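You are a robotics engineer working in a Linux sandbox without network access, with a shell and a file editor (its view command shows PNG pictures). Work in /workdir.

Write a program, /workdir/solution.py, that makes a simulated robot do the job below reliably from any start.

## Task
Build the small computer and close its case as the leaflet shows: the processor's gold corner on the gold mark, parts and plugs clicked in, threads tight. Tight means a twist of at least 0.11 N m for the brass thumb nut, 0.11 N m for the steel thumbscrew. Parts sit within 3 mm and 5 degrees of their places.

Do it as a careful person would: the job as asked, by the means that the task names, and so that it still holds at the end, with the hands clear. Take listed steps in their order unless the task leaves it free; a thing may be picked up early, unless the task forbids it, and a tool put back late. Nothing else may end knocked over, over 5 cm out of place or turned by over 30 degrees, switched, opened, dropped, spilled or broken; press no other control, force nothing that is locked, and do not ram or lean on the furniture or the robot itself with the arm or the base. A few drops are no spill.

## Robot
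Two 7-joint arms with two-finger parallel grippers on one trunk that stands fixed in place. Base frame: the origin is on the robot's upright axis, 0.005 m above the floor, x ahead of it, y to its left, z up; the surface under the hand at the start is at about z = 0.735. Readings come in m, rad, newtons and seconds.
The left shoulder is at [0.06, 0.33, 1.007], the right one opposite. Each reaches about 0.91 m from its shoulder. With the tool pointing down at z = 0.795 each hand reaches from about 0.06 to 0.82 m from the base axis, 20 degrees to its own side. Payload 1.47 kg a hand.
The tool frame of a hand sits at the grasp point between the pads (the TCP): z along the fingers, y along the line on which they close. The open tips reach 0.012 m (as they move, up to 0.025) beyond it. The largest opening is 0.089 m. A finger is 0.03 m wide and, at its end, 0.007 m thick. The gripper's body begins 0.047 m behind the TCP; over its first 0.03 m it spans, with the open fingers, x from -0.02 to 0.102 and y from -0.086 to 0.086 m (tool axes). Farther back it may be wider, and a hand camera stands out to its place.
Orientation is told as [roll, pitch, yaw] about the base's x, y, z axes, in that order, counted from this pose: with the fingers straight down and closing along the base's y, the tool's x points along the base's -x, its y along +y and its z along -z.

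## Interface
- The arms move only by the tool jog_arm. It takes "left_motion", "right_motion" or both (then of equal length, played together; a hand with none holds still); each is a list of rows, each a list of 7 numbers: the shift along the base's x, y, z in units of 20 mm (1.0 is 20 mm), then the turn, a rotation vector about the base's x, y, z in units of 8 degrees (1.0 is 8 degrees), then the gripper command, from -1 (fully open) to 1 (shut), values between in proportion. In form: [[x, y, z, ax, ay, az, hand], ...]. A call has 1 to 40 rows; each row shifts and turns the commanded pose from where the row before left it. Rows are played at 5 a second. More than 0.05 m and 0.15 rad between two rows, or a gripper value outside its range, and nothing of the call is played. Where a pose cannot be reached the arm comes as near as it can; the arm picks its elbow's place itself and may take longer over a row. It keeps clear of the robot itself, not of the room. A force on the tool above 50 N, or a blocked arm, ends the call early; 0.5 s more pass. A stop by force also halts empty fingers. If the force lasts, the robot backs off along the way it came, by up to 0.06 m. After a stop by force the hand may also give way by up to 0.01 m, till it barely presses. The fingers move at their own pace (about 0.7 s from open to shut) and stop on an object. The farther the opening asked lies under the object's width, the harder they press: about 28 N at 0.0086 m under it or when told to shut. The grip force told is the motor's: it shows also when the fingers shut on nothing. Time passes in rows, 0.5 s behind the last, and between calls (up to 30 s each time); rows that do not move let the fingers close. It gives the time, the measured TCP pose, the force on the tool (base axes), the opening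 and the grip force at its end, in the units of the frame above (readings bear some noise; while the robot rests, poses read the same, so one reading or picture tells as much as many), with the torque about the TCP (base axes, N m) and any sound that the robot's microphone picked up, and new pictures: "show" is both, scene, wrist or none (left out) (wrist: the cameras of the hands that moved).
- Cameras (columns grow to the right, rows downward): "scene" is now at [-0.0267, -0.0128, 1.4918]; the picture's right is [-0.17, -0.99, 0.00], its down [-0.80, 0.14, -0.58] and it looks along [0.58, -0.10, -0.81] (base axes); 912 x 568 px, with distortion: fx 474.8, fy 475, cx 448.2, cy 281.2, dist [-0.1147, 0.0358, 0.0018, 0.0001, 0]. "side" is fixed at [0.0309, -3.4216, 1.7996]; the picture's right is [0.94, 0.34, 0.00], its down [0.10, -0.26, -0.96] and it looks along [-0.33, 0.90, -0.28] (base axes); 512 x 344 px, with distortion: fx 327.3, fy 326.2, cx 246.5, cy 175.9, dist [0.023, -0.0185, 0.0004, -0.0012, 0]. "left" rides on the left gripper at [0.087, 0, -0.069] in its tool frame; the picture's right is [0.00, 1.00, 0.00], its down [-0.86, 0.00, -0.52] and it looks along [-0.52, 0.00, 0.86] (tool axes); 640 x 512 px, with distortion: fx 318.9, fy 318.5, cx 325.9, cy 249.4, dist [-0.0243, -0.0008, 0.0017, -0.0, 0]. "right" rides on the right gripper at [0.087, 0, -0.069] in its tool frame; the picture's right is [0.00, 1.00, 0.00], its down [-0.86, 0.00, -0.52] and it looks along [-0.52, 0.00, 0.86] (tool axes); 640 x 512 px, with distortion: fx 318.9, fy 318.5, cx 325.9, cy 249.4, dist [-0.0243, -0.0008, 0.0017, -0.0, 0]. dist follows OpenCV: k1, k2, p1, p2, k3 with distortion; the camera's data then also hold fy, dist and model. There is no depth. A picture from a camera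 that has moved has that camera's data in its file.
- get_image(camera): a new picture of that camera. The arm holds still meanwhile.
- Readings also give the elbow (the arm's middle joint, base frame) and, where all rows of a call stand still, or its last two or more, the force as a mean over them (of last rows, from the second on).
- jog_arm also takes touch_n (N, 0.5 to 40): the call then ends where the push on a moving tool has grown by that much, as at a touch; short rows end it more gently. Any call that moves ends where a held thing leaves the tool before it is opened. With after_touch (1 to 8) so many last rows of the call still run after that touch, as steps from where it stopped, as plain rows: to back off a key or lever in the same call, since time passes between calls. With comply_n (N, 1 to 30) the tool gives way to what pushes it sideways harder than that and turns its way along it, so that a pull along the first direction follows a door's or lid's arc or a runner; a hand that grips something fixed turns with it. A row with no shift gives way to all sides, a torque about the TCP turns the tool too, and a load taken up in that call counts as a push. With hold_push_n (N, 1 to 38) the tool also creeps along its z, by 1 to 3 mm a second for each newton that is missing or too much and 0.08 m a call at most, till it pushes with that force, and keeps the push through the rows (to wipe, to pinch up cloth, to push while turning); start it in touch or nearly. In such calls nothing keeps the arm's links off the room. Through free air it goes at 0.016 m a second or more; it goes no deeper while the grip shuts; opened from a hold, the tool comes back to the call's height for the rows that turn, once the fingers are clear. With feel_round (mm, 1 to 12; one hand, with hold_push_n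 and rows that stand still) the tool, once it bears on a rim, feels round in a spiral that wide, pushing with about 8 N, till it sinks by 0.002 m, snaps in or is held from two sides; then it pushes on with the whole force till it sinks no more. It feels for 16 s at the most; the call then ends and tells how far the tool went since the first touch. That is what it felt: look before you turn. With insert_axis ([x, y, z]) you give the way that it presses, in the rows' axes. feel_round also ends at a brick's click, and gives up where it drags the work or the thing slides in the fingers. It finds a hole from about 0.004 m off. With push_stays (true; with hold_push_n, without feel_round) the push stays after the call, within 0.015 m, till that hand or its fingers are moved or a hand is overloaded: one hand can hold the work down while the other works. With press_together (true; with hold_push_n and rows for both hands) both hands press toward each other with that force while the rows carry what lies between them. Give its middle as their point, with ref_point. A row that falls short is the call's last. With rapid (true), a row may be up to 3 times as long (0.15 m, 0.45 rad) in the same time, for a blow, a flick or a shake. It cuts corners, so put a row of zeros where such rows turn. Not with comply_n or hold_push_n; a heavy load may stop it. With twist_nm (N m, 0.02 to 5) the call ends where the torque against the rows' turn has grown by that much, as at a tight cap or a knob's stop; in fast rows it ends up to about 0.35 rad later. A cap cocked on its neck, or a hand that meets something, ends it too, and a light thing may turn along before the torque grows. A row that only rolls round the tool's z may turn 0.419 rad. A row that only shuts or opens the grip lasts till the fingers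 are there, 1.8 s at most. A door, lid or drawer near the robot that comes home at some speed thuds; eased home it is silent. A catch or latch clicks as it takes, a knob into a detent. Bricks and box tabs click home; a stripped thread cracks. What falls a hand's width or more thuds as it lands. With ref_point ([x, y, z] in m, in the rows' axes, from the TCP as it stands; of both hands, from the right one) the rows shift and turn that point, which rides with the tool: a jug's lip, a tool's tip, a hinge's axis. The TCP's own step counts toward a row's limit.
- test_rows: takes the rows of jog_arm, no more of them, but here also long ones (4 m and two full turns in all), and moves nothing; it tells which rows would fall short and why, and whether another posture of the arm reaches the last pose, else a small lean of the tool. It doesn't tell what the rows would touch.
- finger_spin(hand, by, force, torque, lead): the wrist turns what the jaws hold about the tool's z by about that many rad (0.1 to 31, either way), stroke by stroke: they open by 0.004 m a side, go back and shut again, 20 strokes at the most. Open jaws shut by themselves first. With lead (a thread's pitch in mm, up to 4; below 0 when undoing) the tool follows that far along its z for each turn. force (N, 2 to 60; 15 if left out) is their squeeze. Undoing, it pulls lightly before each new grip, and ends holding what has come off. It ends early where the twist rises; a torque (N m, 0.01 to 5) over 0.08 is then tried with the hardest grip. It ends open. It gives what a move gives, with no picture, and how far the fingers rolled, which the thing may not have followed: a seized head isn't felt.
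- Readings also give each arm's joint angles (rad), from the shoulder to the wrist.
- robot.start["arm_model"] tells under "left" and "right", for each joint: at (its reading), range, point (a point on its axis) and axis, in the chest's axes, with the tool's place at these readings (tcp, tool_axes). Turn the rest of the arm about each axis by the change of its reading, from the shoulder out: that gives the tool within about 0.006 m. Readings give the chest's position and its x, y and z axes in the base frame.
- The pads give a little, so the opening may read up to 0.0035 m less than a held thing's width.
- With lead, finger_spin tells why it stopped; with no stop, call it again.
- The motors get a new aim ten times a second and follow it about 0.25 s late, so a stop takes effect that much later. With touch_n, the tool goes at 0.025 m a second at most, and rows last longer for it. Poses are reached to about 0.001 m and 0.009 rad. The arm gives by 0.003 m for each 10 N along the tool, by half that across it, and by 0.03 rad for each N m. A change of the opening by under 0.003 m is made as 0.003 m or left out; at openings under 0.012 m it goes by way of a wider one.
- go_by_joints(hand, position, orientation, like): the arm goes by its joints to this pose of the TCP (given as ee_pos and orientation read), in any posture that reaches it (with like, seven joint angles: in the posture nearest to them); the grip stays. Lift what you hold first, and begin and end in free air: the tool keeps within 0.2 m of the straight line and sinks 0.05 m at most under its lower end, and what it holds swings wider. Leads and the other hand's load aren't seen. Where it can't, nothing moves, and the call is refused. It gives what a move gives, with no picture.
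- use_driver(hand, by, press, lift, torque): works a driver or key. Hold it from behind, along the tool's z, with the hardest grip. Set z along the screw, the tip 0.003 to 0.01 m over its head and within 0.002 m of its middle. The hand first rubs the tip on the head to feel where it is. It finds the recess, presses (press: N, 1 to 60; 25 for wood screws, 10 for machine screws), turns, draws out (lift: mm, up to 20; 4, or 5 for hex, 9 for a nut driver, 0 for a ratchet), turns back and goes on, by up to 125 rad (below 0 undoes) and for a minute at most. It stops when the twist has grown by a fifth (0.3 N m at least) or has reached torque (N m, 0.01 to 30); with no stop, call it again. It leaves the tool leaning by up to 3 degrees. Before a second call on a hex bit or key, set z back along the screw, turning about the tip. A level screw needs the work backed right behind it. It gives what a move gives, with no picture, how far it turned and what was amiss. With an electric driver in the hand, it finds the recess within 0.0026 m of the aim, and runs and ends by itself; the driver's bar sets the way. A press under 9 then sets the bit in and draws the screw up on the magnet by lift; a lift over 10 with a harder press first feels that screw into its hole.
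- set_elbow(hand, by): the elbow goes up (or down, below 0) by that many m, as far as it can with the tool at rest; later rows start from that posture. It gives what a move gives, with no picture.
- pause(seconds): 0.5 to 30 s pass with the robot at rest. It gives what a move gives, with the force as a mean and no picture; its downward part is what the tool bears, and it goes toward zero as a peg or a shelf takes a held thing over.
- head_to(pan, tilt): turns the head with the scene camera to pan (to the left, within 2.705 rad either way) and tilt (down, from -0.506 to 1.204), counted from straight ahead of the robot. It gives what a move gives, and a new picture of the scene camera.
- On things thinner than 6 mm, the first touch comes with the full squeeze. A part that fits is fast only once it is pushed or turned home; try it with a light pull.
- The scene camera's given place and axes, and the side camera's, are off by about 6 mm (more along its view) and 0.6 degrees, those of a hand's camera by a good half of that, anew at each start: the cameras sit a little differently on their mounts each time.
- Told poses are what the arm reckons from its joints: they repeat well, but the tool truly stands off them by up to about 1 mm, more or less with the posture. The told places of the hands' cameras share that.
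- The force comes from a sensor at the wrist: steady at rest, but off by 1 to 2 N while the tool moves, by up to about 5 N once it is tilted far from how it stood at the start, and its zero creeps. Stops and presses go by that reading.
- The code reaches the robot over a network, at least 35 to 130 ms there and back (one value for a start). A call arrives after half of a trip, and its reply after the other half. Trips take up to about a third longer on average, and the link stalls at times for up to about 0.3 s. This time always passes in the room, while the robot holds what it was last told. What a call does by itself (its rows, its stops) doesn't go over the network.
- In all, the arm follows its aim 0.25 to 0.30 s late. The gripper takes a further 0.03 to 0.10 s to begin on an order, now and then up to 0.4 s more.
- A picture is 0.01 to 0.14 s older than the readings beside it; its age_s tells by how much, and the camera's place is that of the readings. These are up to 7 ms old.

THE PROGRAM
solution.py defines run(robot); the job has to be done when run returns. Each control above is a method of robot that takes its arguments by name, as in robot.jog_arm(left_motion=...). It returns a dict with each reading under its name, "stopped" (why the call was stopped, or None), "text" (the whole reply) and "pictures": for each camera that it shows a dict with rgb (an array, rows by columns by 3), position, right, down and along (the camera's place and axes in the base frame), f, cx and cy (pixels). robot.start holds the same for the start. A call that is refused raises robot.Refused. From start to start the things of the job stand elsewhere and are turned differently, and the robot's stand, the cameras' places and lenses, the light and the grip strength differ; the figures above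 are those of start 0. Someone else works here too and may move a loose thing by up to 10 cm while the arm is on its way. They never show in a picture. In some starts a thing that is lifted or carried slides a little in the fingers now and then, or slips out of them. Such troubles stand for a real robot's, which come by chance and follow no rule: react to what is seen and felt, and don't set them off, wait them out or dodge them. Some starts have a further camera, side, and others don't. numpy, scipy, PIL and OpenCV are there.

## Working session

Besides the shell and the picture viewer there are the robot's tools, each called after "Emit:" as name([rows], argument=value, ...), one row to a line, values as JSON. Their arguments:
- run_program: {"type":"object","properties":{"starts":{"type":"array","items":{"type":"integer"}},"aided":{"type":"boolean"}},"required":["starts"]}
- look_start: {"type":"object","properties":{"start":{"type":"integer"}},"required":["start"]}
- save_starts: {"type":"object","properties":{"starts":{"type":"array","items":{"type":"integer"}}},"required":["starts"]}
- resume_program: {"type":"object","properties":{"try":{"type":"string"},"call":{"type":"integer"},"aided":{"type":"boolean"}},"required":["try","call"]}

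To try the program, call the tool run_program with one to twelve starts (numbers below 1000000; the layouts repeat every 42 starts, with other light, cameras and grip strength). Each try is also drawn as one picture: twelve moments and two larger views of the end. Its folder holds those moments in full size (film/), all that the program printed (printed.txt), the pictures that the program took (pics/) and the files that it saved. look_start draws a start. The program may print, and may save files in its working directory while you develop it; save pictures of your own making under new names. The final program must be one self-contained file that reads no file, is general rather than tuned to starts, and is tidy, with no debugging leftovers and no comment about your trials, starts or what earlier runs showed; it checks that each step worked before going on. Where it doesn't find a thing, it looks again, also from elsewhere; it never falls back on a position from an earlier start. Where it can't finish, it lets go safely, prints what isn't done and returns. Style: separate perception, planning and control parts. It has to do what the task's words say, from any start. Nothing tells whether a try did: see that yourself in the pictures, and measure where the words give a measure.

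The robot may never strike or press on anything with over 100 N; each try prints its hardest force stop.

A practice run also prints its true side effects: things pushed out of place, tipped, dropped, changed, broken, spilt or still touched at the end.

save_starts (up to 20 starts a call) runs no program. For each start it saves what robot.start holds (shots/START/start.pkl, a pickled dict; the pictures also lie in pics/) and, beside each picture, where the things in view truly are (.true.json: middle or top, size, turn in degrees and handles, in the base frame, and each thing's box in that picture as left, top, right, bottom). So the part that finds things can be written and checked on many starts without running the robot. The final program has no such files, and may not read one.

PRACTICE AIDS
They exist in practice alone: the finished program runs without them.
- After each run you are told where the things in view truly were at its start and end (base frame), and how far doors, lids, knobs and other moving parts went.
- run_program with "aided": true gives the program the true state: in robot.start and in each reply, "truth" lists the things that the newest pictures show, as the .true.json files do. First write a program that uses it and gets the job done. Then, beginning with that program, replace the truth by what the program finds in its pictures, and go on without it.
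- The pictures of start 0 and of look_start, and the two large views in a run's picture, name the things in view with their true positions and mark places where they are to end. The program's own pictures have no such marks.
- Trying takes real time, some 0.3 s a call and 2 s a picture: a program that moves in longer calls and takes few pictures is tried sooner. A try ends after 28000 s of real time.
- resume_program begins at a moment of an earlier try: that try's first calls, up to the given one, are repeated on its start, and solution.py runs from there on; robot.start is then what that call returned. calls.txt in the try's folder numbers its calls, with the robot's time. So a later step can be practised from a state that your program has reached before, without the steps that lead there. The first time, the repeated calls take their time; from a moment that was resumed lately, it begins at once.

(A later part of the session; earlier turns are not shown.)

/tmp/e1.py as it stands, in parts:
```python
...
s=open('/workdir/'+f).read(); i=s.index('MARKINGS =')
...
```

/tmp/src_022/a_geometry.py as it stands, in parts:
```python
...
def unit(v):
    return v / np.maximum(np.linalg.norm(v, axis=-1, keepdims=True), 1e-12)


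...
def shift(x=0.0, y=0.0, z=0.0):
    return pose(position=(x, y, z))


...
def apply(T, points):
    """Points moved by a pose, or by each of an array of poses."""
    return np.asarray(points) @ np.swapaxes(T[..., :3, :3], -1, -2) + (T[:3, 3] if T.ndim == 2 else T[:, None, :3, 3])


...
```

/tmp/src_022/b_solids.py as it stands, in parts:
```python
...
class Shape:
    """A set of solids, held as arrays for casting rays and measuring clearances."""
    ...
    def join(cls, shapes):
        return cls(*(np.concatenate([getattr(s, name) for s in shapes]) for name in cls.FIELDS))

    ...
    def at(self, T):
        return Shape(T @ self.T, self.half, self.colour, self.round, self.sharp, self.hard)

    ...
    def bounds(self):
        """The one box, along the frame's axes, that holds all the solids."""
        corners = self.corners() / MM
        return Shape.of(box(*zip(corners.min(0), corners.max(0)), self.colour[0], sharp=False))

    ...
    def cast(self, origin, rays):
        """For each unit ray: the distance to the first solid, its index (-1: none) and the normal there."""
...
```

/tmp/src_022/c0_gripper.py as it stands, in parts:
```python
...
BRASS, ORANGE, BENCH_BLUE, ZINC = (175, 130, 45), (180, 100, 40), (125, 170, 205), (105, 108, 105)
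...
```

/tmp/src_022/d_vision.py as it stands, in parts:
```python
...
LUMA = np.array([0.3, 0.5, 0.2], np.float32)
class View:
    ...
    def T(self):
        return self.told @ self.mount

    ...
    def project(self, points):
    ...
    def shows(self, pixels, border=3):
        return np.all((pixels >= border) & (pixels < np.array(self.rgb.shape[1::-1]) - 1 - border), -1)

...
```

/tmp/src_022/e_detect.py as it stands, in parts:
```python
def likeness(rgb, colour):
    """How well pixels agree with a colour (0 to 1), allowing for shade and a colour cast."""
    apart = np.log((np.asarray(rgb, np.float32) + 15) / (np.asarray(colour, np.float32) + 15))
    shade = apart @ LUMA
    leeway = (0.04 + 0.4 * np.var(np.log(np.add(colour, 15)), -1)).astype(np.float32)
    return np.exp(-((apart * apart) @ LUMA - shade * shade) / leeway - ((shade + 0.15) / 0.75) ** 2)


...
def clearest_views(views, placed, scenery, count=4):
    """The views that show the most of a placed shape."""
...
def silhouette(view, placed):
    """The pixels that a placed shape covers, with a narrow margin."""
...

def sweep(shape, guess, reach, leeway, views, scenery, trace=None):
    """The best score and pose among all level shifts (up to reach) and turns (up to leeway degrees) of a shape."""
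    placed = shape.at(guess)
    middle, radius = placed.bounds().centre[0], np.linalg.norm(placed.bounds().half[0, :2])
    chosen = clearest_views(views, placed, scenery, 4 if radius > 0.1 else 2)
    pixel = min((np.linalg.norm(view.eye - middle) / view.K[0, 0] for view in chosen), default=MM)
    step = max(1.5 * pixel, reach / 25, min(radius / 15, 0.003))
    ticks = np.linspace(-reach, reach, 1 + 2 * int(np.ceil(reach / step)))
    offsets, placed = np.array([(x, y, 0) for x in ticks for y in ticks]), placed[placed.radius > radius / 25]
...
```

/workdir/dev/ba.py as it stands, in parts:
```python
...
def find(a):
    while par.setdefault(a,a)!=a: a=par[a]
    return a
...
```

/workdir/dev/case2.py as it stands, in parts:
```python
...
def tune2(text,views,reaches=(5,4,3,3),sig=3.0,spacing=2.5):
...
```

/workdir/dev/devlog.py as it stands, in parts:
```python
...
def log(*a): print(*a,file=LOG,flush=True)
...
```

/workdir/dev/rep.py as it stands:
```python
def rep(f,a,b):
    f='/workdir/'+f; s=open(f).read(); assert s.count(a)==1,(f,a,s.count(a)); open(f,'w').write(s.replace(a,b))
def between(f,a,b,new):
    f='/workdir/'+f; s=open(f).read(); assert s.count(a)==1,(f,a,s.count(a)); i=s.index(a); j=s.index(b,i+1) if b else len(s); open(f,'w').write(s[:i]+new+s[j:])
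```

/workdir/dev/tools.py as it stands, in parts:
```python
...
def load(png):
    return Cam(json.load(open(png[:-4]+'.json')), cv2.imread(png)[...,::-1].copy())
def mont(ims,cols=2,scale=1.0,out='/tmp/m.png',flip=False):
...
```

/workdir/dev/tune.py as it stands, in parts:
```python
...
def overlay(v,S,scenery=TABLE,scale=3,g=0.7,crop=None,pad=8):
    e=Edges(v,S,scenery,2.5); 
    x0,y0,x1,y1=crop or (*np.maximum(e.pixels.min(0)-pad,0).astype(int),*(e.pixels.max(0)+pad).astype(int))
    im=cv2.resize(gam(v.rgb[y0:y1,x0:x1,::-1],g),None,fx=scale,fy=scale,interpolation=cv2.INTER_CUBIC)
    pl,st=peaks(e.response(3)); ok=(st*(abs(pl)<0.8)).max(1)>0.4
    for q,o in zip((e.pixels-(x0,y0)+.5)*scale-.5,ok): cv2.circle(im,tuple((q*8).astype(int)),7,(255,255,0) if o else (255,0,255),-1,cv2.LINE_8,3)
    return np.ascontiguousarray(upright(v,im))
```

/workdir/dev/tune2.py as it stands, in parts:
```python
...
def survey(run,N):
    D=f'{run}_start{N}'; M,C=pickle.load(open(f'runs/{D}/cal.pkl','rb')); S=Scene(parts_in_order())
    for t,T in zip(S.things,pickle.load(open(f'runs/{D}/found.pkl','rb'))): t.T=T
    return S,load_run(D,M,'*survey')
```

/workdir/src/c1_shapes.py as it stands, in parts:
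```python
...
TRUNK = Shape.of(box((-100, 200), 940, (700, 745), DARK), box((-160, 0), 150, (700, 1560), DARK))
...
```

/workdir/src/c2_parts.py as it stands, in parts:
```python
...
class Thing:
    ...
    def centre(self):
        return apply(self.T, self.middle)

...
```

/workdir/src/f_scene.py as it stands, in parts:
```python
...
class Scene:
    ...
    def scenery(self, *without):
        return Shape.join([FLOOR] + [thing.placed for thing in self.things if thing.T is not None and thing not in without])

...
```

View /tmp/m.png

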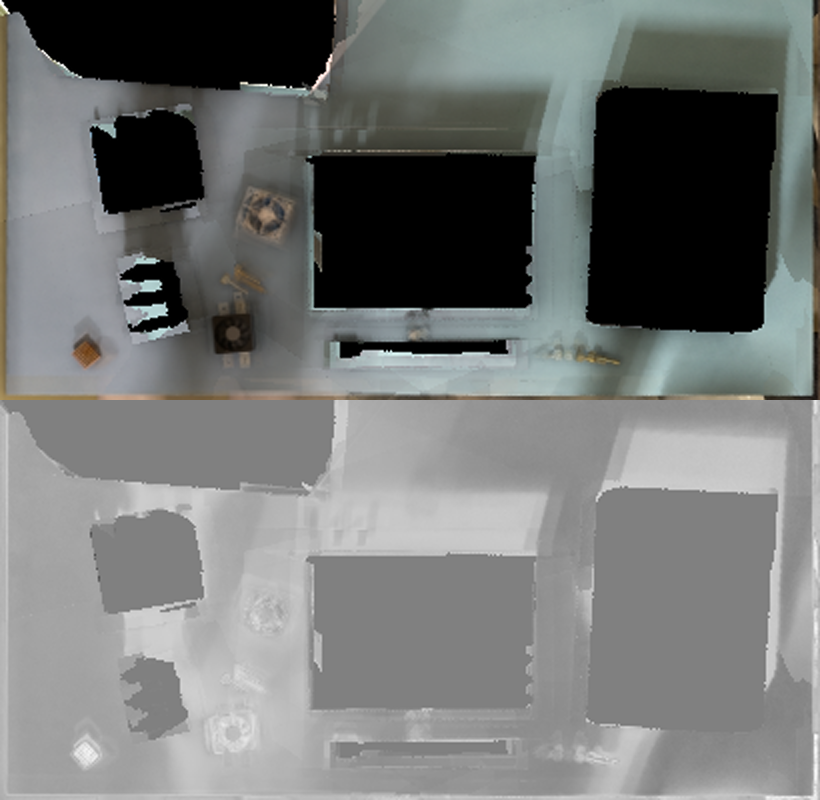

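```bash
cd /workdir; cp -r src /tmp/src_023; cat > dev/t_spots.py <<'E'
exec(open('/workdir/dev/tune2.py').read())
cv2.setNumThreads(1)
old=colour_spots
exec(open('/tmp/new_spots.py').read())
part_=int(sys.argv[1]); ds=[(run,int(d.split('start')[1])) for run in ('018','022','023') for d in sorted(glob.glob(f'runs/{run}_start*'))][part_::2]
res=[]
for run,N in ds:
    S,V=survey(run,N); K={}
    for t in S.parts:
        if not t.home and t is not S.hood: K[t]=t.T; t.T=None
    for p in sorted(K,key=lambda p:-np.prod(p.bounds.half)):
        hiding=Shape.join([TRUNK,S.scenery(p,S.bench)[1:]]); z=p.shape.at(p.rests[0]).centre[:,2].max()
        grid=apply(S.bench.T,np.dstack(np.broadcast_arrays(*np.ogrid[0:0.6:0.003,-1.24:-0.01:0.003],z)))
        r=[]
        for f in (old,colour_spots):
            L=[]; log=lambda a,b:L.extend(b)
            f(p.shape,np.median(p.bounds.half),grid,V,hiding,12)
            true=[apply(T,q.middle)[:2]*1e3 for q,T in K.items() if q.shape is p.shape and T is not None]
            ok=[any(np.linalg.norm(np.array(xy)-t)<p.size*1e3 for t in true) for xy,s in L]
            own=[K[p] is not None and np.linalg.norm(np.array(xy)-apply(K[p],p.middle)[:2]*1e3)<p.size*1e3 for xy,s in L]
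            r.append((own.index(True) if any(own) else 99,L[own.index(True)][1] if any(own) else 0,max([s for (xy,s),k in zip(L,ok) if not k],default=0),np.linalg.norm(np.array(L[own.index(True)][0])-apply(K[p],p.middle)[:2]*1e3) if any(own) else 0))
        if K[p] is None: print(N,p.name,'unknown',L[:2])
        else: res.append((N,p.name.split()[-1],r))
        p.T=K[p]
pickle.dump(res,open(f'/tmp/spots{part_}.pkl','wb'))
E
cat > dev/t_spots.sh <<'E'
cd /workdir; export OMP_NUM_THREADS=1; python dev/t_spots.py 0 & python dev/t_spots.py 1; wait
python - <<'F'
import pickle,numpy as np
R=sum((pickle.load(open(f'/tmp/spots{k}.pkl','rb')) for k in (0,1)),[])
for n in sorted({r[1] for r in R}):
    A=np.array([r[2] for r in R if r[1]==n])
    for j in (0,1): print(n,'old' if j==0 else 'new','worst ranks',np.sort(A[:,j,0])[-7:].astype(int),'score min %.2f med %.2f false med %.2f max %.2f'%(A[:,j,1].min(),np.median(A[:,j,1]),np.median(A[:,j,2]),A[:,j,2].max()),'off',np.sort(A[:,j,3])[-3:].round())
F
E
cat > /tmp/new_spots.py <<'E'
def kinship(rgb, shape, ground=BENCH_BLUE):
    """How much more pixels look like a shape than like the ground."""
    return np.max([likeness(rgb, colour) for colour in np.unique(shape.colour[shape.hard], axis=0)], 0) - likeness(rgb, ground)


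def colour_spots(shape, radius, grid, views, hiding, count):
    """The points of an even, level grid at which a round patch of a shape's colours stands out most from the bench."""
    total, weight = np.zeros((2, *grid.shape[:2]))
    cells = radius / np.linalg.norm(grid[0, 1] - grid[0, 0])
    for view in views:
        pixels = view.project(grid).astype(np.float32)
        seen = cv2.remap(np.uint8(~silhouette(view, Shape.join([view.blinds, hiding]))), pixels, None, cv2.INTER_NEAREST) > 0
        if seen.any():
            rgb, steep = cv2.remap(view.rgb, pixels, None, cv2.INTER_LINEAR), unit(view.eye - grid[seen])[:, 2] ** 8
            rgb[~seen] = np.median(rgb[seen], 0)
            total[seen] += steep * kinship(rgb[seen], shape, cv2.medianBlur(rgb, 11 + 2 * int(2 * cells))[seen].astype(float))
            weight[seen] += steep
    value, seen = total / (weight + 1e-6), (weight > 1e-4).astype(float)
    around = ndimage.uniform_filter(value, int(6 * cells)) / (ndimage.uniform_filter(seen, int(6 * cells)) + 1e-6)
    score = ndimage.gaussian_filter((value - around) * seen, 0.6 * cells, mode="constant")
    is_peak = (score == ndimage.maximum_filter(score, int(3 * cells))) & (score > 0.03)
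    log("  spots", [((p[:2] * 1e3).astype(int).tolist(), round(s, 2)) for s, p in sorted(zip(score[is_peak], grid[is_peak]), key=lambda a: -a[0])[:count]])  #DEV
    return grid[is_peak][np.argsort(-score[is_peak])[:count]]
E
time bash dev/t_spots.sh
```

```text
23 cooler unknown [([643, -269], 0.5), ([435, -384], 0.41)]
55 cooler unknown [([186, 602], 0.26), ([660, 296], 0.19)]
26 front thumb nut unknown [([349, -132], 0.45), ([550, -589], 0.44)]
54 cooler unknown [([623, -402], 0.39), ([379, -389], 0.3)]
54 case fan unknown [([284, -303], 0.35), ([702, -625], 0.32)]
56 cooler unknown [([551, 458], 0.26), ([242, -574], 0.22)]
cooler old worst ranks [0 0 1 1 1 1 2] score min 0.18 med 0.40 false med 0.30 max 0.54 off [15. 18. 20.]
cooler new worst ranks [1 1 1 2 2 2 4] score min 0.19 med 0.35 false med 0.28 max 0.46 off [11. 13. 15.]
fan old worst ranks [0 0 0 0 0 1 1] score min 0.09 med 0.24 false med 0.10 max 0.17 off [ 6.  6. 17.]
fan new worst ranks [ 2  3  3  3  6 99 99] score min 0.00 med 0.28 false med 0.27 max 0.40 off [ 6.  7. 12.]
nut old worst ranks [1 1 1 1 1 1 5] score min 0.29 med 0.75 false med 0.42 max 0.73 off [19. 19. 20.]
nut new worst ranks [1 1 1 1 1 4 4] score min 0.22 med 0.80 false med 0.42 max 0.74 off [18. 19. 19.]
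sink old worst ranks [0 0 0 0 0 0 2] score min 0.41 med 1.00 false med 0.54 max 0.74 off [6. 6. 6.]
sink new worst ranks [0 0 0 0 0 0 0] score min 0.89 med 1.12 false med 0.58 max 0.72 off [4. 6. 6.]
thumbscrew old worst ranks [1 2 2 3 3 3 4] score min 0.14 med 0.38 false med 0.26 max 0.42 off [ 9. 10. 11.]
thumbscrew new worst ranks [ 8  9 99 99 99 99 99] score min 0.00 med 0.34 false med 0.35 max 0.48 off [ 8.  9. 11.]
real	1m43.461s
user	3m21.903s
sys	0m1.909s
```

```bash
cd /workdir; cat > dev/t_spots.py <<'E'
exec(open('/workdir/dev/tune2.py').read())
cv2.setNumThreads(1)
part_=int(sys.argv[1]); ds=[(run,int(d.split('start')[1])) for run in ('018','022','023') for d in sorted(glob.glob(f'runs/{run}_start*'))][part_::2]
TYP=np.array((105,128,135.)); SH=(63,72,65)
os.makedirs('/tmp/sp',exist_ok=True)
for run,N in ds:
    S,V=survey(run,N); K={}; res=[]
    for t in S.parts:
        if not t.home and t is not S.hood: K[t]=t.T; t.T=None
    if N in (54,55,56):
        u=pickle.load(open(sorted(glob.glob(f'runs/{run}_start{N}/u_*.pkl'))[0],'rb')) if 0 else None
    for v in V:
        logs=np.log(v.rgb.astype(np.float32)+15); dx,dy=(cv2.Sobel(logs,cv2.CV_32F,*o,scale=1/8) for o in ((1,0),(0,1))); e=(dx*dx+dy*dy)@LUMA
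        v.edge=cv2.GaussianBlur(e/(e+0.06**2),(0,0),1)
    for p in sorted(K,key=lambda p:-np.prod(p.bounds.half)):
        hiding=Shape.join([TRUNK,S.scenery(p,S.bench)[1:]]); z=p.shape.at(p.rests[0]).centre[:,2].max()
        grid=apply(S.bench.T,np.dstack(np.broadcast_arrays(*np.ogrid[0:0.6:0.003,-1.24:-0.01:0.003],z)))
        weight=np.zeros(grid.shape[:2]); total=np.zeros((*grid.shape[:2],8))
        for view in V:
            pixels = view.project(grid).astype(np.float32)
            seen = cv2.remap(np.uint8(~silhouette(view, Shape.join([view.blinds, hiding]))), pixels, None, cv2.INTER_NEAREST) > 0
            if not seen.any(): continue
            rgb, steep = cv2.remap(view.rgb, pixels, None, cv2.INTER_LINEAR)[seen], unit(view.eye - grid[seen])[:, 2] ** 8
            edge=cv2.remap(view.edge, pixels, None, cv2.INTER_LINEAR)[seen]
            g=TYP/np.maximum(np.percentile(rgb,65,axis=0),1); g/=g@LUMA; wb=rgb*g
            like=np.max([likeness(wb, c) for c in np.unique(p.shape.colour[p.shape.hard], axis=0)], 0)
            total[seen]+=steep[:,None]*np.c_[kinship(rgb,p.shape),like,likeness(wb,TYP),likeness(wb,SH),edge,wb]; weight[seen]+=steep
        true=[apply(T,q.middle)[:2] for q,T in K.items() if q.shape is p.shape and T is not None]
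        res.append(dict(N=N,name=p.name,val=(total/(weight[...,None]+1e-6)).astype(np.float16),seen=weight>1e-4,xy=grid[...,:2].astype(np.float32),own=None if K[p] is None else apply(K[p],p.middle)[:2],true=true,size=p.size,radius=np.median(p.bounds.half)))
        p.T=K[p]
    pickle.dump(res,open(f'/tmp/sp/{N}.pkl','wb'))
E
export OMP_NUM_THREADS=1; time (python dev/t_spots.py 0 & python dev/t_spots.py 1; wait); grep -h -A1 "^search cooler" runs/023_start5[45]/log.txt | grep -B1 settle | cut -c1-100;  grep -h -A1 "^search case fan" runs/023_start54/log.txt | grep -B1 settle | cut -c1-100; grep -h -A1 "^search cooler" runs/018_start23/log.txt | grep -B1 settle | cut -c1-100
```

```text
search cooler (0.26 s0.32 c0.50 p0.00 n460 [427. 246. 752.]) (0.18 s0.24 c0.44 p0.00 n301 [461. 231.
    settle cooler 0.33 0.71 [ 0.06  0.03 -0.02  0.   -0.05 -0.16] [  0.26 -10.02   3.51 -16.9   -0.4
--
search cooler (0.17 s0.34 c0.22 p0.00 n421 [428. 251. 753.])
    settle cooler 0.68 0.68 [ 0.01 -0.01  0.01  0.    0.    0.02] [-0.04 -0.03  0.29 -0.03  0.04  0.
--
search cooler (0.39 s0.46 c0.55 p0.00 n430 [402.  23. 789.]) (0.38 s0.45 c0.53 p0.00 n420 [400.  34.
    settle cooler 0.47 0.46 [ 0.35 -0.31 -0.03  0.07  0.08  0.01] [-4.44  0.46 -0.14  0.25 -0.17 -0.
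--
search cooler (0.21 s0.22 c0.62 p0.00 n442 [400.   8. 776.]) (0.11 s0.16 c0.41 p0.00 n574 [344. 282.
    settle cooler 0.58 0.58 [-0.04 -0.02 -0.04  0.    0.    0.01] [-0.14 -0.04 -0.43  0.29  0.04 -0.
search case fan (0.04 s0.03 c0.81 p0.00 n402 [ 305. -304.  763.])
    settle case fan 0.91 0.91 [-0.08 -0.01  0.    0.    0.    0.  ] [-0.28 -0.04  0.02 -0.    0.05  
search cooler
    settle cooler 0.71 0.70 [0.01 0.01 0.05 0.   0.   0.  ] [ 0.05  0.13  0.25  0.35 -0.06  0.01]
real	0m50.468s
user	1m38.891s
sys	0m0.559s
```

```bash
cd /workdir; for r in 023_start54 023_start55 018_start23; do grep -h "^search cooler" runs/$r/log.txt | sort -k3 -r | head -1 | cut -c1-80; done; grep -h "^search case fan" runs/023_start54/log.txt | sort -k4 -r | head -1 | cut -c1-80;  grep -h "^search front thumb" runs/018_start26/log.txt | sort -k5 -r | head -1 | cut -c1-80; python dev/ev.py 023 54 55 | cut -c1-200
```

```text
search cooler (0.52 s0.68 c0.46 p0.00 n532 [428. 251. 753.])
search cooler (0.45 s0.57 c0.48 p0.00 n693 [319. 298. 767.])
search cooler (0.56 s0.70 c0.50 n421 [299. 313.])
search case fan (0.66 s0.91 c0.43 p0.00 n1082 [632. 236. 746.])
search front thumb nut (0.59 s0.77 c0.76 n112 [ 330. -106.])
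54 processor @92 SLIP@109 t seat
54 cooler @174 c NOT_FOUND@200 c NOT_FOUND@229 c NOT_FOUND@251 c NOT_FOUND@290 c seat
54 clock cell @701 c seat
54 heat sink @766 seat NOT_GO_IN@813 seat
54 left memory module @880 seat D t nudge NO_ROOM@929 t MISS@958 t ho seat
54 case fan @1245 c NOT_FOUND@1273 c ho seat
54 data plug @1368 D t ho seat
54 power plug @1464 ho SLIP@1482 t ho seat
54 middle disk @1645 seat D t nudge NO_ROOM@1698 t nudge NO_ROOM@1725 t nudge NO_ROOM@1752 t nudge NO_ROOM@1779 t ho seat
54 hood @1907 aside seat NOT_GO_IN@1974 seat
54 right thumbscrew @2210 c D t SLIP@2284 t ho seat
55 processor @98 seat D t seat
55 cooler @191 c NOT_FOUND@211 c NOT_FOUND@233 c NOT_FOUND@269 c NOT_FOUND@300 c NOT_FOUND@334 c seat
55 front thumb nut @589 ho SLIP@626 t ho seat
55 clock cell @818 seat D t MISS@881 t MISS@927 t MISS@970 t MISS@1004 t MISS@1039 t MISS@1106 t MISS@1137 ***
55 case fan @1481 ho D t ho seat
55 power plug @1669 D t nudge NO_ROOM@1726 t ho seat
```

```bash
cd /workdir; cat > dev/t_spots2.py <<'E'
import pickle,glob,numpy as np,sys
from scipy import ndimage
R=[r for f in sorted(glob.glob('/tmp/sp/*.pkl')) for r in pickle.load(open(f,'rb'))]
FIX={(54,'cooler'):(428,251),(55,'cooler'):(319,298),(23,'cooler'):(299,313),(54,'case fan'):(632,236),(26,'front thumb nut'):(330,-106),(56,'cooler'):(524,240)}
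for r in R:
    if (r['N'],r['name']) in FIX: r['own']=np.array(FIX[r['N'],r['name']])/1e3; r['true'].append(r['own'])
def bandpass(value,seen,cells,w=0.6):
    around = ndimage.uniform_filter(value*seen, int(6 * cells)) / (ndimage.uniform_filter(seen, int(6 * cells)) + 1e-6)
    return ndimage.gaussian_filter((value - around) * seen, w * cells, mode="constant")
def test(label,fn):
    out={}
    for r in R:
        cells=r['radius']/0.003; v=r['val'].astype(np.float32); seen=r['seen'].astype(np.float32)
        score=fn(*np.moveaxis(v[...,:5],-1,0),lambda a,w=0.6:bandpass(a,seen,cells,w),lambda a,w=0.6:ndimage.gaussian_filter(a*seen,w*cells,mode='constant'))
        pk=(score==ndimage.maximum_filter(score,int(3*cells)))&(score>0.0); o=np.argsort(-score[pk])[:30]; xy=r['xy'][pk][o]; s=score[pk][o]
        own=np.linalg.norm(xy-r['own'],axis=1)<0.8*min(r['size'],0.025)*1.3; ok=np.any([np.linalg.norm(xy-t,axis=1)<r['size']*1.5 for t in r['true']],0)
        out.setdefault(r['name'].split()[-1][-5:],[]).append((own.argmax() if own.any() else 99,s[own.argmax()]*own.any()/s[~ok].max(),r['N']))
    print(label.ljust(22),' | '.join('%s %s %.1f/%.1f'%(k,','.join(map(str,sorted(x[0] for x in a)[-5:])),min(x[1] for x in a),np.median([x[1] for x in a])) for k,a in out.items()))
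    return out
for e in sys.argv[1:]: test(e,eval('lambda k,l,b,s,e,B,G:'+e))
E
OMP_NUM_THREADS=1 python dev/t_spots2.py 'B(k)' 'B(l-b)' 'B(l-np.maximum(b,s))' 'G(e)' 'B(l-b+e)' 'B(l-b+2*e)' 'B(l-b)*G(e)' 'B(l-np.maximum(b,s))*G(e)' 'B(l-np.maximum(b,s)+e)' 'B(k)*G(e)' 'B(k+e)'  'B(k+2*e)'
```

```text
B(k)                   ooler 2,7,99,99,99 0.0/1.2 | fan 0,0,1,1,5 0.5/2.3 | sink 0,0,0,0,2 0.7/1.8 | nut 1,1,1,5,99 0.0/1.7 | screw 2,3,3,3,5 0.7/1.5
B(l-b)                 ooler 2,2,2,2,2 0.6/1.5 | fan 3,3,8,99,99 0.0/1.9 | sink 0,0,0,0,1 0.9/2.0 | nut 1,1,2,9,99 0.0/2.3 | screw 3,3,3,4,8 0.5/1.0
B(l-np.maximum(b,s))   ooler 4,5,5,26,99 0.0/0.8 | fan 12,99,99,99,99 0.0/1.5 | sink 0,0,0,0,0 1.4/2.1 | nut 1,1,1,99,99 0.0/2.3 | screw 4,5,5,9,99 0.0/1.0
G(e)                   ooler 1,1,1,1,1 0.9/1.0 | fan 3,3,3,4,99 0.0/1.1 | sink 0,0,0,0,0 1.0/1.2 | nut 1,2,2,3,3 0.7/1.1 | screw 4,5,6,10,10 0.6/1.1
B(l-b+e)               ooler 0,0,1,1,3 0.9/1.2 | fan 0,0,1,1,99 0.0/1.5 | sink 0,0,0,0,0 1.1/1.7 | nut 2,2,2,2,2 0.5/1.7 | screw 1,2,2,2,3 0.6/1.4
B(l-b+2*e)             ooler 1,1,1,1,1 0.9/1.1 | fan 1,1,1,1,99 0.0/1.3 | sink 0,0,0,0,0 1.2/1.6 | nut 2,2,2,2,3 0.6/1.4 | screw 2,2,2,3,3 0.7/1.4
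B(l-b)*G(e)            ooler 0,0,0,0,0 1.1/1.6 | fan 0,0,0,99,99 0.0/3.0 | sink 0,0,0,0,0 1.1/2.6 | nut 1,1,1,2,3 0.1/3.0 | screw 2,3,4,4,5 0.4/1.7
B(l-np.maximum(b,s))*G(e) ooler 3,3,3,6,99 0.0/0.9 | fan 0,0,1,99,99 0.0/2.5 | sink 0,0,0,0,0 1.7/2.8 | nut 1,1,1,13,99 0.0/3.0 | screw 3,4,5,5,28 0.2/1.7
B(l-np.maximum(b,s)+e) ooler 2,2,3,4,4 0.6/0.9 | fan 0,1,1,1,99 0.0/1.5 | sink 0,0,0,0,0 1.3/1.8 | nut 2,2,2,2,4 0.3/1.7 | screw 2,2,3,4,17 0.5/1.4
B(k)*G(e)              ooler 0,2,2,5,99 0.0/1.9 | fan 0,0,0,0,0 1.6/4.2 | sink 0,0,0,0,1 0.9/2.2 | nut 1,1,2,2,3 0.3/2.2 | screw 1,1,1,2,5 0.7/2.0
B(k+e)                 ooler 1,1,1,2,4 0.7/1.3 | fan 0,0,0,0,99 0.0/1.5 | sink 0,0,0,0,1 1.0/1.6 | nut 2,2,2,2,2 0.6/1.4 | screw 2,2,2,3,3 0.8/1.4
B(k+2*e)               ooler 1,1,1,1,1 0.8/1.2 | fan 1,1,1,1,99 0.0/1.3 | sink 0,0,0,0,0 1.1/1.5 | nut 2,2,2,3,4 0.7/1.2 | screw 2,3,3,3,4 0.7/1.3
```

```bash
cd /workdir; cat >> dev/t_spots2.py <<'E'
E
sed -i 's/^    return out/    print("   ",[(k,x[2]) for k,a in out.items() for x in a if x[0]>5])/; s/int(3\*cells)/int(NMS*cells)/; s/^import pickle,glob,numpy as np,sys/import pickle,glob,numpy as np,sys,os; NMS=float(os.environ.get("NMS",3))/' dev/t_spots2.py; for n in 3 2; do NMS=$n OMP_NUM_THREADS=1 python dev/t_spots2.py 'B(k+e)' 'B(l-b+e)' 'B(k+e,0.5)' 'B(k+0.7*e)*G(e)' 'B(l-b+0.5*e)*G(e)'; done
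```

```text
B(k+e)                 ooler 1,1,1,2,4 0.7/1.3 | fan 0,0,0,0,99 0.0/1.5 | sink 0,0,0,0,1 1.0/1.6 | nut 2,2,2,2,2 0.6/1.4 | screw 2,2,2,3,3 0.8/1.4
    [('fan', 54)]
B(l-b+e)               ooler 0,0,1,1,3 0.9/1.2 | fan 0,0,1,1,99 0.0/1.5 | sink 0,0,0,0,0 1.1/1.7 | nut 2,2,2,2,2 0.5/1.7 | screw 1,2,2,2,3 0.6/1.4
    [('fan', 54)]
B(k+e,0.5)             ooler 1,1,2,2,5 0.6/1.2 | fan 1,1,1,1,99 0.0/1.3 | sink 0,0,0,0,2 0.9/1.4 | nut 2,2,2,2,2 0.6/1.4 | screw 2,2,2,2,3 0.8/1.3
    [('fan', 54)]
B(k+0.7*e)*G(e)        ooler 0,0,1,1,1 0.8/1.4 | fan 1,1,1,1,99 0.0/1.9 | sink 0,0,0,0,0 1.1/2.1 | nut 2,2,2,2,3 0.4/1.7 | screw 1,1,1,3,3 0.5/1.8
    [('fan', 54)]
B(l-b+0.5*e)*G(e)      ooler 0,0,0,1,1 0.9/1.4 | fan 1,1,1,1,99 0.0/2.0 | sink 0,0,0,0,0 1.2/2.4 | nut 1,1,2,2,3 0.2/2.4 | screw 1,1,2,2,3 0.4/1.8
    [('fan', 54)]
B(k+e)                 ooler 1,1,1,2,4 0.7/1.3 | fan 0,0,0,0,99 0.0/1.5 | sink 0,0,0,0,1 1.0/1.6 | nut 2,2,2,2,2 0.6/1.4 | screw 2,2,2,3,3 0.8/1.4
    [('fan', 54)]
B(l-b+e)               ooler 0,0,1,1,3 0.9/1.2 | fan 0,0,1,1,99 0.0/1.5 | sink 0,0,0,0,0 1.1/1.7 | nut 2,2,2,2,2 0.5/1.7 | screw 1,2,2,2,3 0.6/1.4
    [('fan', 54)]
B(k+e,0.5)             ooler 1,1,2,2,5 0.6/1.2 | fan 1,1,1,1,99 0.0/1.3 | sink 0,0,0,0,2 0.9/1.4 | nut 2,2,2,2,2 0.6/1.4 | screw 2,2,2,2,3 0.8/1.3
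    [('fan', 54)]
B(k+0.7*e)*G(e)        ooler 0,0,1,1,1 0.8/1.4 | fan 1,1,1,1,99 0.0/1.9 | sink 0,0,0,0,0 1.1/2.1 | nut 2,2,2,2,3 0.4/1.7 | screw 1,1,1,3,3 0.5/1.8
    [('fan', 54)]
B(l-b+0.5*e)*G(e)      ooler 0,0,0,1,1 0.9/1.4 | fan 1,1,1,1,99 0.0/2.0 | sink 0,0,0,0,0 1.2/2.4 | nut 1,1,2,2,3 0.2/2.4 | screw 1,1,2,2,3 0.4/1.8
    [('fan', 54)]
```

```bash
cd /workdir; cat > /tmp/a.py <<'E'
import pickle,sys,numpy as np; sys.path.insert(0,'dev')
from tools import mont
import cv2
r=[r for r in pickle.load(open('/tmp/sp/54.pkl','rb')) if 'fan' in r['name']][0]; v=r['val'].astype(float)
i,j=np.unravel_index(np.linalg.norm(r['xy']-(0.632,0.236),axis=2).argmin(),v.shape[:2])
a=np.ascontiguousarray(np.clip(v[...,7:4:-1],0,255).astype(np.uint8)); cv2.circle(a,(int(j),int(i)),2,(0,0,255))
mont([a,np.clip(128+100*v[...,0],0,255).astype(np.uint8),np.clip(255*v[...,4],0,255).astype(np.uint8),np.clip(128+100*(v[...,1]-v[...,2]),0,255).astype(np.uint8)],2,1.2,flip=True)
E
python /tmp/a.py
```

```text
(no output)
```

View /tmp/m.png

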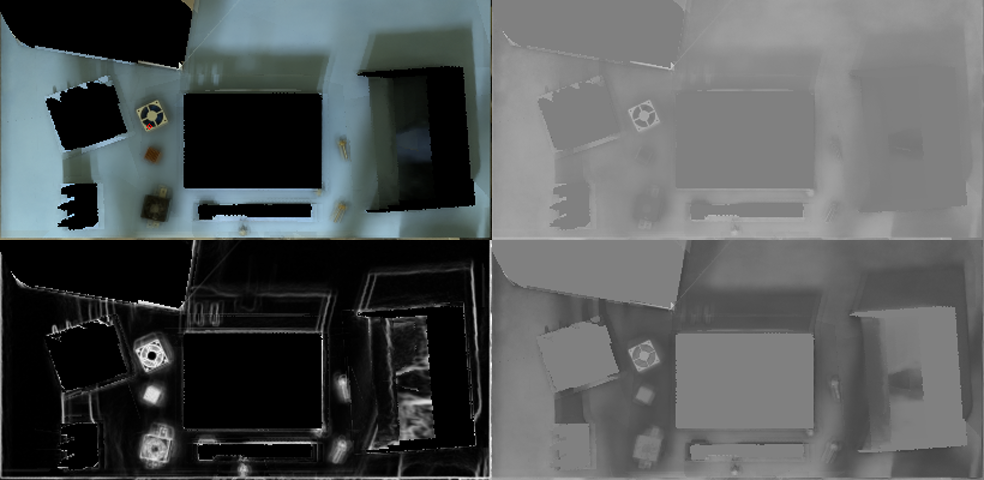

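```bash
cd /workdir; cat > /tmp/e.py <<'E'
exec(open('/workdir/dev/rep.py').read())
between('src/e_detect.py','def colour_spots(','def sweep(','''def edge_tensor(rgb):
    """For each pixel: the strength of the edge there (0 to 1), and the doubled direction across it."""
    logs = np.log(rgb.astype(np.float32) + 15)
    dx, dy = (cv2.Sobel(logs, cv2.CV_32F, *order, scale=1 / 8) for order in ((1, 0), (0, 1)))
    xx, yy, xy = (cv2.GaussianBlur(product @ LUMA, (0, 0), 0.6) for product in (dx * dx, dy * dy, dx * dy))
    return np.array([xx + yy, xx - yy, 2 * xy]) / (xx + yy + 0.06 ** 2)


def colour_spots(shape, radius, grid, views, hiding, count):
    """The points of an even, level grid at which a round patch with edges and a shape's colours stands out most from the bench."""
    sums = np.zeros((3, *grid.shape[:2]))
    for view in views:
        pixels = view.project(grid).astype(np.float32)
        seen = cv2.remap(np.uint8(~silhouette(view, Shape.join([view.blinds, hiding]))), pixels, None, cv2.INTER_NEAREST) > 0
        rgb, edges = (cv2.remap(image, pixels, None, cv2.INTER_LINEAR)[seen] for image in (view.rgb, edge_tensor(view.rgb)[0]))
        sums[:, seen] += unit(view.eye - grid[seen])[:, 2] ** 8 * [np.ones_like(edges), kinship(rgb, shape) + 0.7 * edges, edges]
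    cells = radius / np.linalg.norm(grid[0, 1] - grid[0, 0])
    seen, value, edges = sums / (sums[0] + 1e-6) * (sums[0] > 1e-4)
    around = ndimage.uniform_filter(value, int(6 * cells)) / (ndimage.uniform_filter(seen, int(6 * cells)) + 1e-6)
    score = np.prod([ndimage.gaussian_filter(sign, 0.6 * cells, mode="constant") for sign in ((value - around) * seen, edges)], 0)
    is_peak = (score == ndimage.maximum_filter(score, int(3 * cells))) & (score > 0.01)
    log("  spots", [((p[:2] * 1e3).astype(int).tolist(), round(s, 2)) for s, p in sorted(zip(score[is_peak], grid[is_peak]), key=lambda a: -a[0])[:count]])  #DEV
    return grid[is_peak][np.argsort(-score[is_peak])[:count]]


def edge_field(rgb, shape, blur):
    """For each pixel: the doubled direction across the edge there, and the way toward a shape's colours."""
    directions = np.dstack([*edge_tensor(rgb)[1:], *np.gradient(4 * kinship(rgb, shape))[::-1]]).astype(np.float32)
    return cv2.GaussianBlur(directions, (0, 0), blur) - cv2.GaussianBlur(directions, (0, 0), 4 * blur)


''')
E
grep -c edge_tensor src/e_detect.py || python /tmp/e.py; grep -c edge_tensor src/e_detect.py
cat > dev/t_find.py <<'E'
exec(open('/workdir/dev/tune2.py').read())
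cv2.setNumThreads(1); log=lambda *a:None
ds=[(run,int(d.split('start')[1])) for run in sys.argv[2:] for d in sorted(glob.glob(f'runs/{run}_start*'))][int(sys.argv[1])::2]
for run,N in ds:
    S,V=survey(run,N); K={}; o='%d'%N; t0=time.time()
    for t in S.parts:
        if not t.home and t is not S.hood: K[t]=t.T; t.T=None
    for p in sorted(K,key=lambda p:-np.prod(p.bounds.half)):
        m=S.find(p,V)
        d=min([np.linalg.norm(apply(T,p.middle)-p.centre)*1e3 for q,T in K.items() if q.shape is p.shape and T is not None and p.T is not None],default=-1)
        o+=' %s %.2f'%(p.name[-4:].strip(),m)+(' [%s]'%(None if p.T is None else (p.centre*1e3).round()) if not 0<=d<2 else '')
    print(o,'%.0fs'%(time.time()-t0),flush=True)
E
export OMP_NUM_THREADS=1; time (python dev/t_find.py 0 018 022 023 & python dev/t_find.py 1 018 022 023; wait)
```

```text
0
3
22 oler 0.61 fan 0.55 sink 0.67 nut 0.65 nut 0.64 crew 0.59 crew 0.54 27s
24 oler 0.66 fan 0.83 sink 0.57 nut 0.83 nut 0.67 [[270.  71. 740.]] crew 0.66 crew 0.73 28s
23 oler 0.57 [[299. 314. 757.]] fan 0.80 sink 0.46 [[320. 230. 745.]] nut 0.84 nut 0.36 crew 0.52 crew 0.40 [[ 248. -147.  745.]] 64s
26 oler 0.63 fan 0.62 sink 0.52 nut 0.66 nut 0.71 [[ 339. -129.  757.]] crew 0.63 crew 0.61 29s
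25 oler 0.54 fan 0.56 sink 0.60 nut 0.73 nut 0.66 crew 0.71 crew 0.55 40s
28 oler 0.60 fan 0.68 sink 0.68 nut 0.81 nut 0.24 [None] crew 0.68 crew 0.58 29s
27 oler 0.44 fan 0.60 sink 0.43 nut 0.73 nut 0.73 crew 0.58 crew 0.53 33s
30 oler 0.63 fan 0.86 sink 0.53 [[276. 493. 745.]] nut 0.58 nut 0.52 crew 0.43 crew 0.42 31s
29 oler 0.61 fan 0.77 sink 0.78 nut 0.85 nut 0.79 crew 0.69 crew 0.61 25s
42 oler 0.76 fan 0.73 sink 0.62 nut 0.86 nut 0.38 crew 0.69 crew 0.56 31s
31 oler 0.54 fan 0.73 sink 0.63 nut 0.80 nut 0.72 crew 0.54 crew 0.46 24s
44 oler 0.53 fan 0.75 sink 0.62 nut 0.66 nut 0.61 crew 0.61 crew 0.38 [[ 482. -137.  756.]] 30s
43 oler 0.55 fan 0.72 sink 0.60 nut 0.66 nut 0.59 crew 0.64 crew 0.48 33s
46 oler 0.71 fan 0.47 sink 0.75 nut 0.73 nut 0.68 crew 0.62 crew 0.29 [[342. 216. 757.]] 28s
45 oler 0.59 fan 0.62 sink 0.47 nut 0.88 nut 0.62 crew 0.61 crew 0.65 34s
48 oler 0.51 fan 0.62 sink 0.59 nut 0.56 nut 0.55 crew 0.53 crew 0.51 27s
47 oler 0.65 fan 0.46 sink 0.75 nut 0.78 nut 0.78 crew 0.66 crew 0.47 29s
50 oler 0.57 fan 0.74 sink 0.58 nut 0.81 nut 0.66 crew 0.56 crew 0.46 27s
49 oler 0.53 fan 0.57 sink 0.66 nut 0.84 nut 0.87 crew 0.62 crew 0.56 24s
52 oler 0.46 fan 0.53 sink 0.51 nut 0.78 nut 0.60 crew 0.64 crew 0.70 31s
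51 oler 0.43 fan 0.76 sink 0.61 nut 0.72 nut 0.60 crew 0.60 crew 0.55 25s
54 oler 0.51 [[428. 250. 753.]] fan 0.45 [[658. 224. 746.]] sink 0.69 nut 0.75 nut 0.74 crew 0.60 crew 0.60 26s
53 oler 0.53 fan 0.51 sink 0.56 nut 0.79 nut 0.68 crew 0.48 crew 0.35 28s
56 oler 0.54 [[525. 240. 765.]] fan 0.48 sink 0.48 [[550. 461. 761.]] nut 0.73 nut 0.66 crew 0.52 crew 0.45 40s
55 oler 0.52 [[319. 298. 767.]] fan 0.63 sink 0.62 [[664. 299. 757.]] nut 0.86 nut 0.79 crew 0.64 crew 0.52 25s
58 oler 0.55 fan 0.51 sink 0.58 nut 0.69 nut 0.53 crew 0.66 crew 0.50 27s
57 oler 0.58 fan 0.72 sink 0.74 nut 0.79 nut 0.78 crew 0.63 crew 0.63 28s
60 oler 0.70 fan 0.85 sink 0.75 nut 0.83 nut 0.76 crew 0.58 crew 0.54 [[ 283. -269.  741.]] 28s
59 oler 0.52 fan 0.58 sink 0.54 nut 0.76 nut 0.49 crew 0.56 crew 0.52 27s
61 oler 0.51 fan 0.73 sink 0.49 nut 0.70 nut 0.69 crew 0.58 [[ 609. -182.  739.]] crew 0.59 26s
62 oler 0.62 fan 0.83 sink 0.55 nut 0.75 nut 0.73 crew 0.66 crew 0.54 30s
64 oler 0.69 fan 0.49 sink 0.67 nut 0.86 nut 0.75 crew 0.57 crew 0.51 27s
63 oler 0.64 fan 0.78 sink 0.65 nut 0.58 nut 0.37 crew 0.66 crew 0.56 31s
65 oler 0.61 fan 0.66 sink 0.40 nut 0.82 nut 0.50 crew 0.50 [[ 259. -145.  746.]] crew 0.45 60s
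real	9m17.374s
user	17m17.109s
sys	0m9.037s
```

```bash
cd /workdir; cat > /tmp/a.py <<'E'
exec(open('/workdir/dev/tune2.py').read())
ims=[]
for run,N,name in (('018',28,'nut'),('022',46,'screw'),('022',44,'screw'),('023',56,'sink'),('018',24,'nut'),('023',61,'screw')):
    S,V=survey(run,N)
    for p in S.parts:
        if name in p.name:
            print(N,p.name,(p.centre*1e3).round(),round(S.level*1e3),p.T[:3,2])
    p=[p for p in S.parts if name in p.name][-1 if N!=61 else 0]
    for v in clearest_views(V,p.placed,S.scenery(p),2): ims.append(overlay(v,p.placed,S.scenery(p),size=200,pad=18))
    if N in (28,46):
        p.T=None; log=lambda *a:print(*a) if 'spots' in a[0] else None
        S.find(p,V)
mont(ims,6)
E
OMP_NUM_THREADS=1 python /tmp/a.py
```

```text
28 rear thumb nut [292. 184. 756.] 749 [0.98 0.14 0.13]
28 front thumb nut [282. 281. 756.] 749 [-0.11 -0.99  0.13]
  spots [([282, 264], 0.71), ([284, 291], 0.57), ([718, 641], 0.23), ([614, 550], 0.23), ([368, 586], 0.22), ([611, 589], 0.22), ([717, 278], 0.22), ([822, 214], 0.19), ([325, 183], 0.18), ([723, 215], 0.18)]
46 left thumbscrew [338. 217. 755.] 746 [-0.94 -0.33  0.  ]
46 right thumbscrew [ 519. -205.  755.] 746 [-0.99  0.17  0.  ]
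  spots [([520, -203], 0.51), ([429, 228], 0.17), ([770, 249], 0.17), ([773, 237], 0.17), ([390, 125], 0.16), ([745, 301], 0.14), ([463, 351], 0.14), ([792, 177], 0.14), ([454, 593], 0.13), ([350, 211], 0.13)]
44 left thumbscrew [396.  86. 752.] 743 [-0.82 -0.57  0.  ]
44 right thumbscrew [ 482. -137.  750.] 743 [-0.09  0.85  0.52]
56 heat sink [550. 467. 755.] 745 [-0.  0.  1.]
24 rear thumb nut [ 407. -192.  741.] 734 [-0.52  0.85  0.13]
24 front thumb nut [ 408. -192.  741.] 734 [-0.52  0.85  0.13]
61 left thumbscrew [ 231. -324.  739.] 730 [-0.76 -0.65  0.  ]
61 right thumbscrew [682.  44. 739.] 730 [ 0.05 -1.    0.  ]
```

```bash
cd /workdir; cat > /tmp/a.py <<'E'
exec(open('/workdir/dev/tune2.py').read())
ims=[]
for run,N,name in (('018',28,'nut'),('022',46,'screw')):
    S,V=survey(run,N)
    p=[p for p in S.parts if name in p.name][0]
    for v in clearest_views(V,p.placed,S.scenery(p),4): ims.append(overlay(v,p.placed,S.scenery(p),size=230,pad=25))
    p.T=None; log=lambda *a:print(str(a)[:330])
    S.find(p,V)
mont(ims,4)
E
OMP_NUM_THREADS=1 python /tmp/a.py
```

```text
('  spots', [([307, 186], 0.99), ([718, 641], 0.23), ([614, 550], 0.23), ([368, 586], 0.22), ([611, 589], 0.22), ([717, 278], 0.22), ([822, 214], 0.19), ([723, 215], 0.18), ([338, 97], 0.17), ([342, -37], 0.16)])
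('  swept', [([307, 204], 0.17), ([725, 642], 0.16), ([599, 571], 0.15), ([348, 584], 0.14)])
('search', 'rear thumb nut', '(0.18 s0.32 c0.25 p0.00 n101 [601. 572. 756.])', '(0.10 s0.42 c0.16 p0.00 n41 [726. 642. 756.])', '(0.07 s0.13 c0.28 p0.00 n255 [308. 203. 756.])')
('  swept', [([312, 185], 0.15), ([591, 599], 0.11), ([354, 578], 0.1), ([594, 558], 0.1)])
('search', 'rear thumb nut', '(0.17 s0.22 c0.45 p0.00 n206 [316. 186. 773.])', '(0.09 s0.35 c0.20 p0.00 n43 [353. 579. 773.])', '(0.08 s0.16 c0.22 p0.00 n80 [591. 600. 773.])')
('  swept', [([599, 555], 0.16), ([584, 568], 0.15), ([596, 578], 0.14), ([592, 561], 0.13)])
('search', 'rear thumb nut', '(0.24 s0.42 c0.27 p0.00 n105 [595. 579. 769.])', '(0.11 s0.30 c0.24 p0.00 n55 [599. 556. 772.])', '(0.09 s0.23 c0.22 p0.00 n62 [587. 566. 762.])')
('  swept', [([310, 190], 0.16), ([310, 195], 0.11), ([322, 182], 0.11), ([310, 193], 0.1)])
('search', 'rear thumb nut', '(0.20 s0.29 c0.40 p0.00 n211 [310. 190. 778.])', '(0.13 s0.22 c0.32 p0.00 n259 [309. 197. 771.])', '(0.10 s0.17 c0.29 p0.00 n167 [320. 179. 773.])')
('  spots', [([340, 214], 0.56), ([429, 228], 0.17), ([770, 249], 0.17), ([773, 237], 0.17), ([390, 125], 0.16), ([745, 301], 0.14), ([463, 351], 0.14), ([792, 177], 0.14), ([454, 593], 0.13), ([463, -137], 0.12)])
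('  swept', [([338, 216], 0.36), ([461, 591], 0.17), ([785, 184], 0.14), ([748, 307], 0.11)])
('search', 'left thumbscrew', '(0.62 s0.54 c0.83 p0.00 n229 [338. 217. 755.])')
('  swept', [([471, 583], 0.22), ([335, 215], 0.17), ([784, 190], 0.14), ([775, 242], 0.14)])
('search', 'left thumbscrew', '(0.41 s0.36 c0.87 p0.00 n159 [336. 216. 753.])', '(0.25 s0.26 c0.69 p0.00 n78 [471. 583. 753.])', '(0.23 s0.20 c0.88 p0.00 n85 [786. 191. 753.])')
('    settle', 'left thumbscrew', '0.55 0.56', array([ 0.01, -0.02, -0.02, -0.08,  0.  , -0.  ]), array([ 0.9 , -0.25,  0.2 , -0.54, -1.64, -0.  ]))
```

View /tmp/m.png

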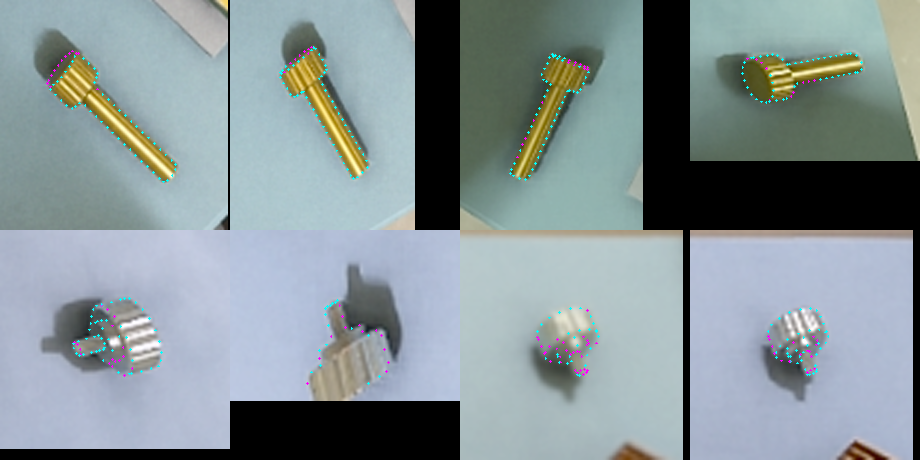

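```bash
cd /workdir; cat > /tmp/a.py <<'E'
exec(open('/workdir/dev/tune2.py').read())
S,V=survey('018',28)
p=[p for p in S.parts if 'nut' in p.name][0]; T=p.T; p.T=None; sc=S.scenery(p); print(p.size,p.rests[0],p.middle)
for xy in ((292,184),(300,185),(307,186)):
    g=shift(xy[0]/1e3,xy[1]/1e3,S.level)@p.rests[0]
    s,F=sweep(p.shape,g,0.02,180,V,sc); print(s,apply(F,p.middle)*1e3,[ (v.n,v.project(apply(T,p.middle)[None]).round()) for v in clearest_views(V,p.shape.at(g),sc,2)])
ims=[overlay(v,p.shape.at(T),sc,size=300,pad=45) for v in clearest_views(V,p.shape.at(g),sc,2)]; mont(ims,2)
E
OMP_NUM_THREADS=1 python /tmp/a.py
```

```text
0.02752017441805193 [[ 0.13  0.    0.99 -0.02]
 [ 0.    1.    0.    0.  ]
 [-0.99  0.    0.13  0.  ]
 [ 0.    0.    0.    1.  ]] [0.   0.   0.02]
0.7244291954065968 [292.   183.96 755.91] [(24, array([[550., 111.]])), (14, array([[ 93., 223.]]))]
0.1716174712547889 [293.94 176.79 755.91] [(57, array([[592., -89.]])), (50, array([[561., -73.]]))]
0.18512948161956774 [309.04 205.69 755.91] [(57, array([[592., -89.]])), (50, array([[561., -73.]]))]
```

```bash
cd /workdir; cat >> /tmp/a.py <<'E'
corners = p.shape.at(g).bounds().corners(); points = 0.6 * corners + 0.4 * corners.mean(0); print(points*1e3)
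for view in V:
    depth = np.linalg.norm(points - view.eye, axis=1)
    free = Shape.join([sc, view.blinds]).cast(view.eye, unit(points - view.eye))[0] > depth - 0.01
    print(view.n,free.mean(),view.shows(view.project(points)).mean(),depth.mean().round(3),view.project(points).mean(0).round())
E
OMP_NUM_THREADS=1 python /tmp/a.py | tail -26
```

```text
 [292.3  191.4  764.1 ]
 [322.33 180.6  752.61]
 [322.33 180.6  764.1 ]
 [322.33 191.4  752.61]
 [322.33 191.4  764.1 ]]
4 1.0 1.0 0.497 [231. 355.]
6 1.0 1.0 0.536 [544. 212.]
8 1.0 1.0 0.625 [528. 415.]
10 0.0 1.0 0.577 [331. 448.]
12 1.0 1.0 0.441 [329. 214.]
14 1.0 1.0 0.324 [111. 214.]
17 1.0 1.0 0.377 [258. 375.]
20 1.0 1.0 0.413 [262. 347.]
22 1.0 1.0 0.392 [491. 272.]
24 1.0 1.0 0.315 [534. 126.]
28 1.0 0.0 0.686 [-29. 220.]
30 1.0 0.625 0.756 [  4. 413.]
32 0.5 1.0 0.635 [167. 442.]
34 1.0 1.0 0.519 [143. 214.]
37 1.0 1.0 0.331 [445. 355.]
40 0.625 1.0 0.449 [281. 340.]
42 1.0 1.0 0.421 [264. 341.]
44 1.0 1.0 0.369 [133. 122.]
46 1.0 0.5 0.365 [244.   2.]
50 1.0 0.5 0.125 [555.  -8.]
57 1.0 0.5 0.117 [585. -17.]
```

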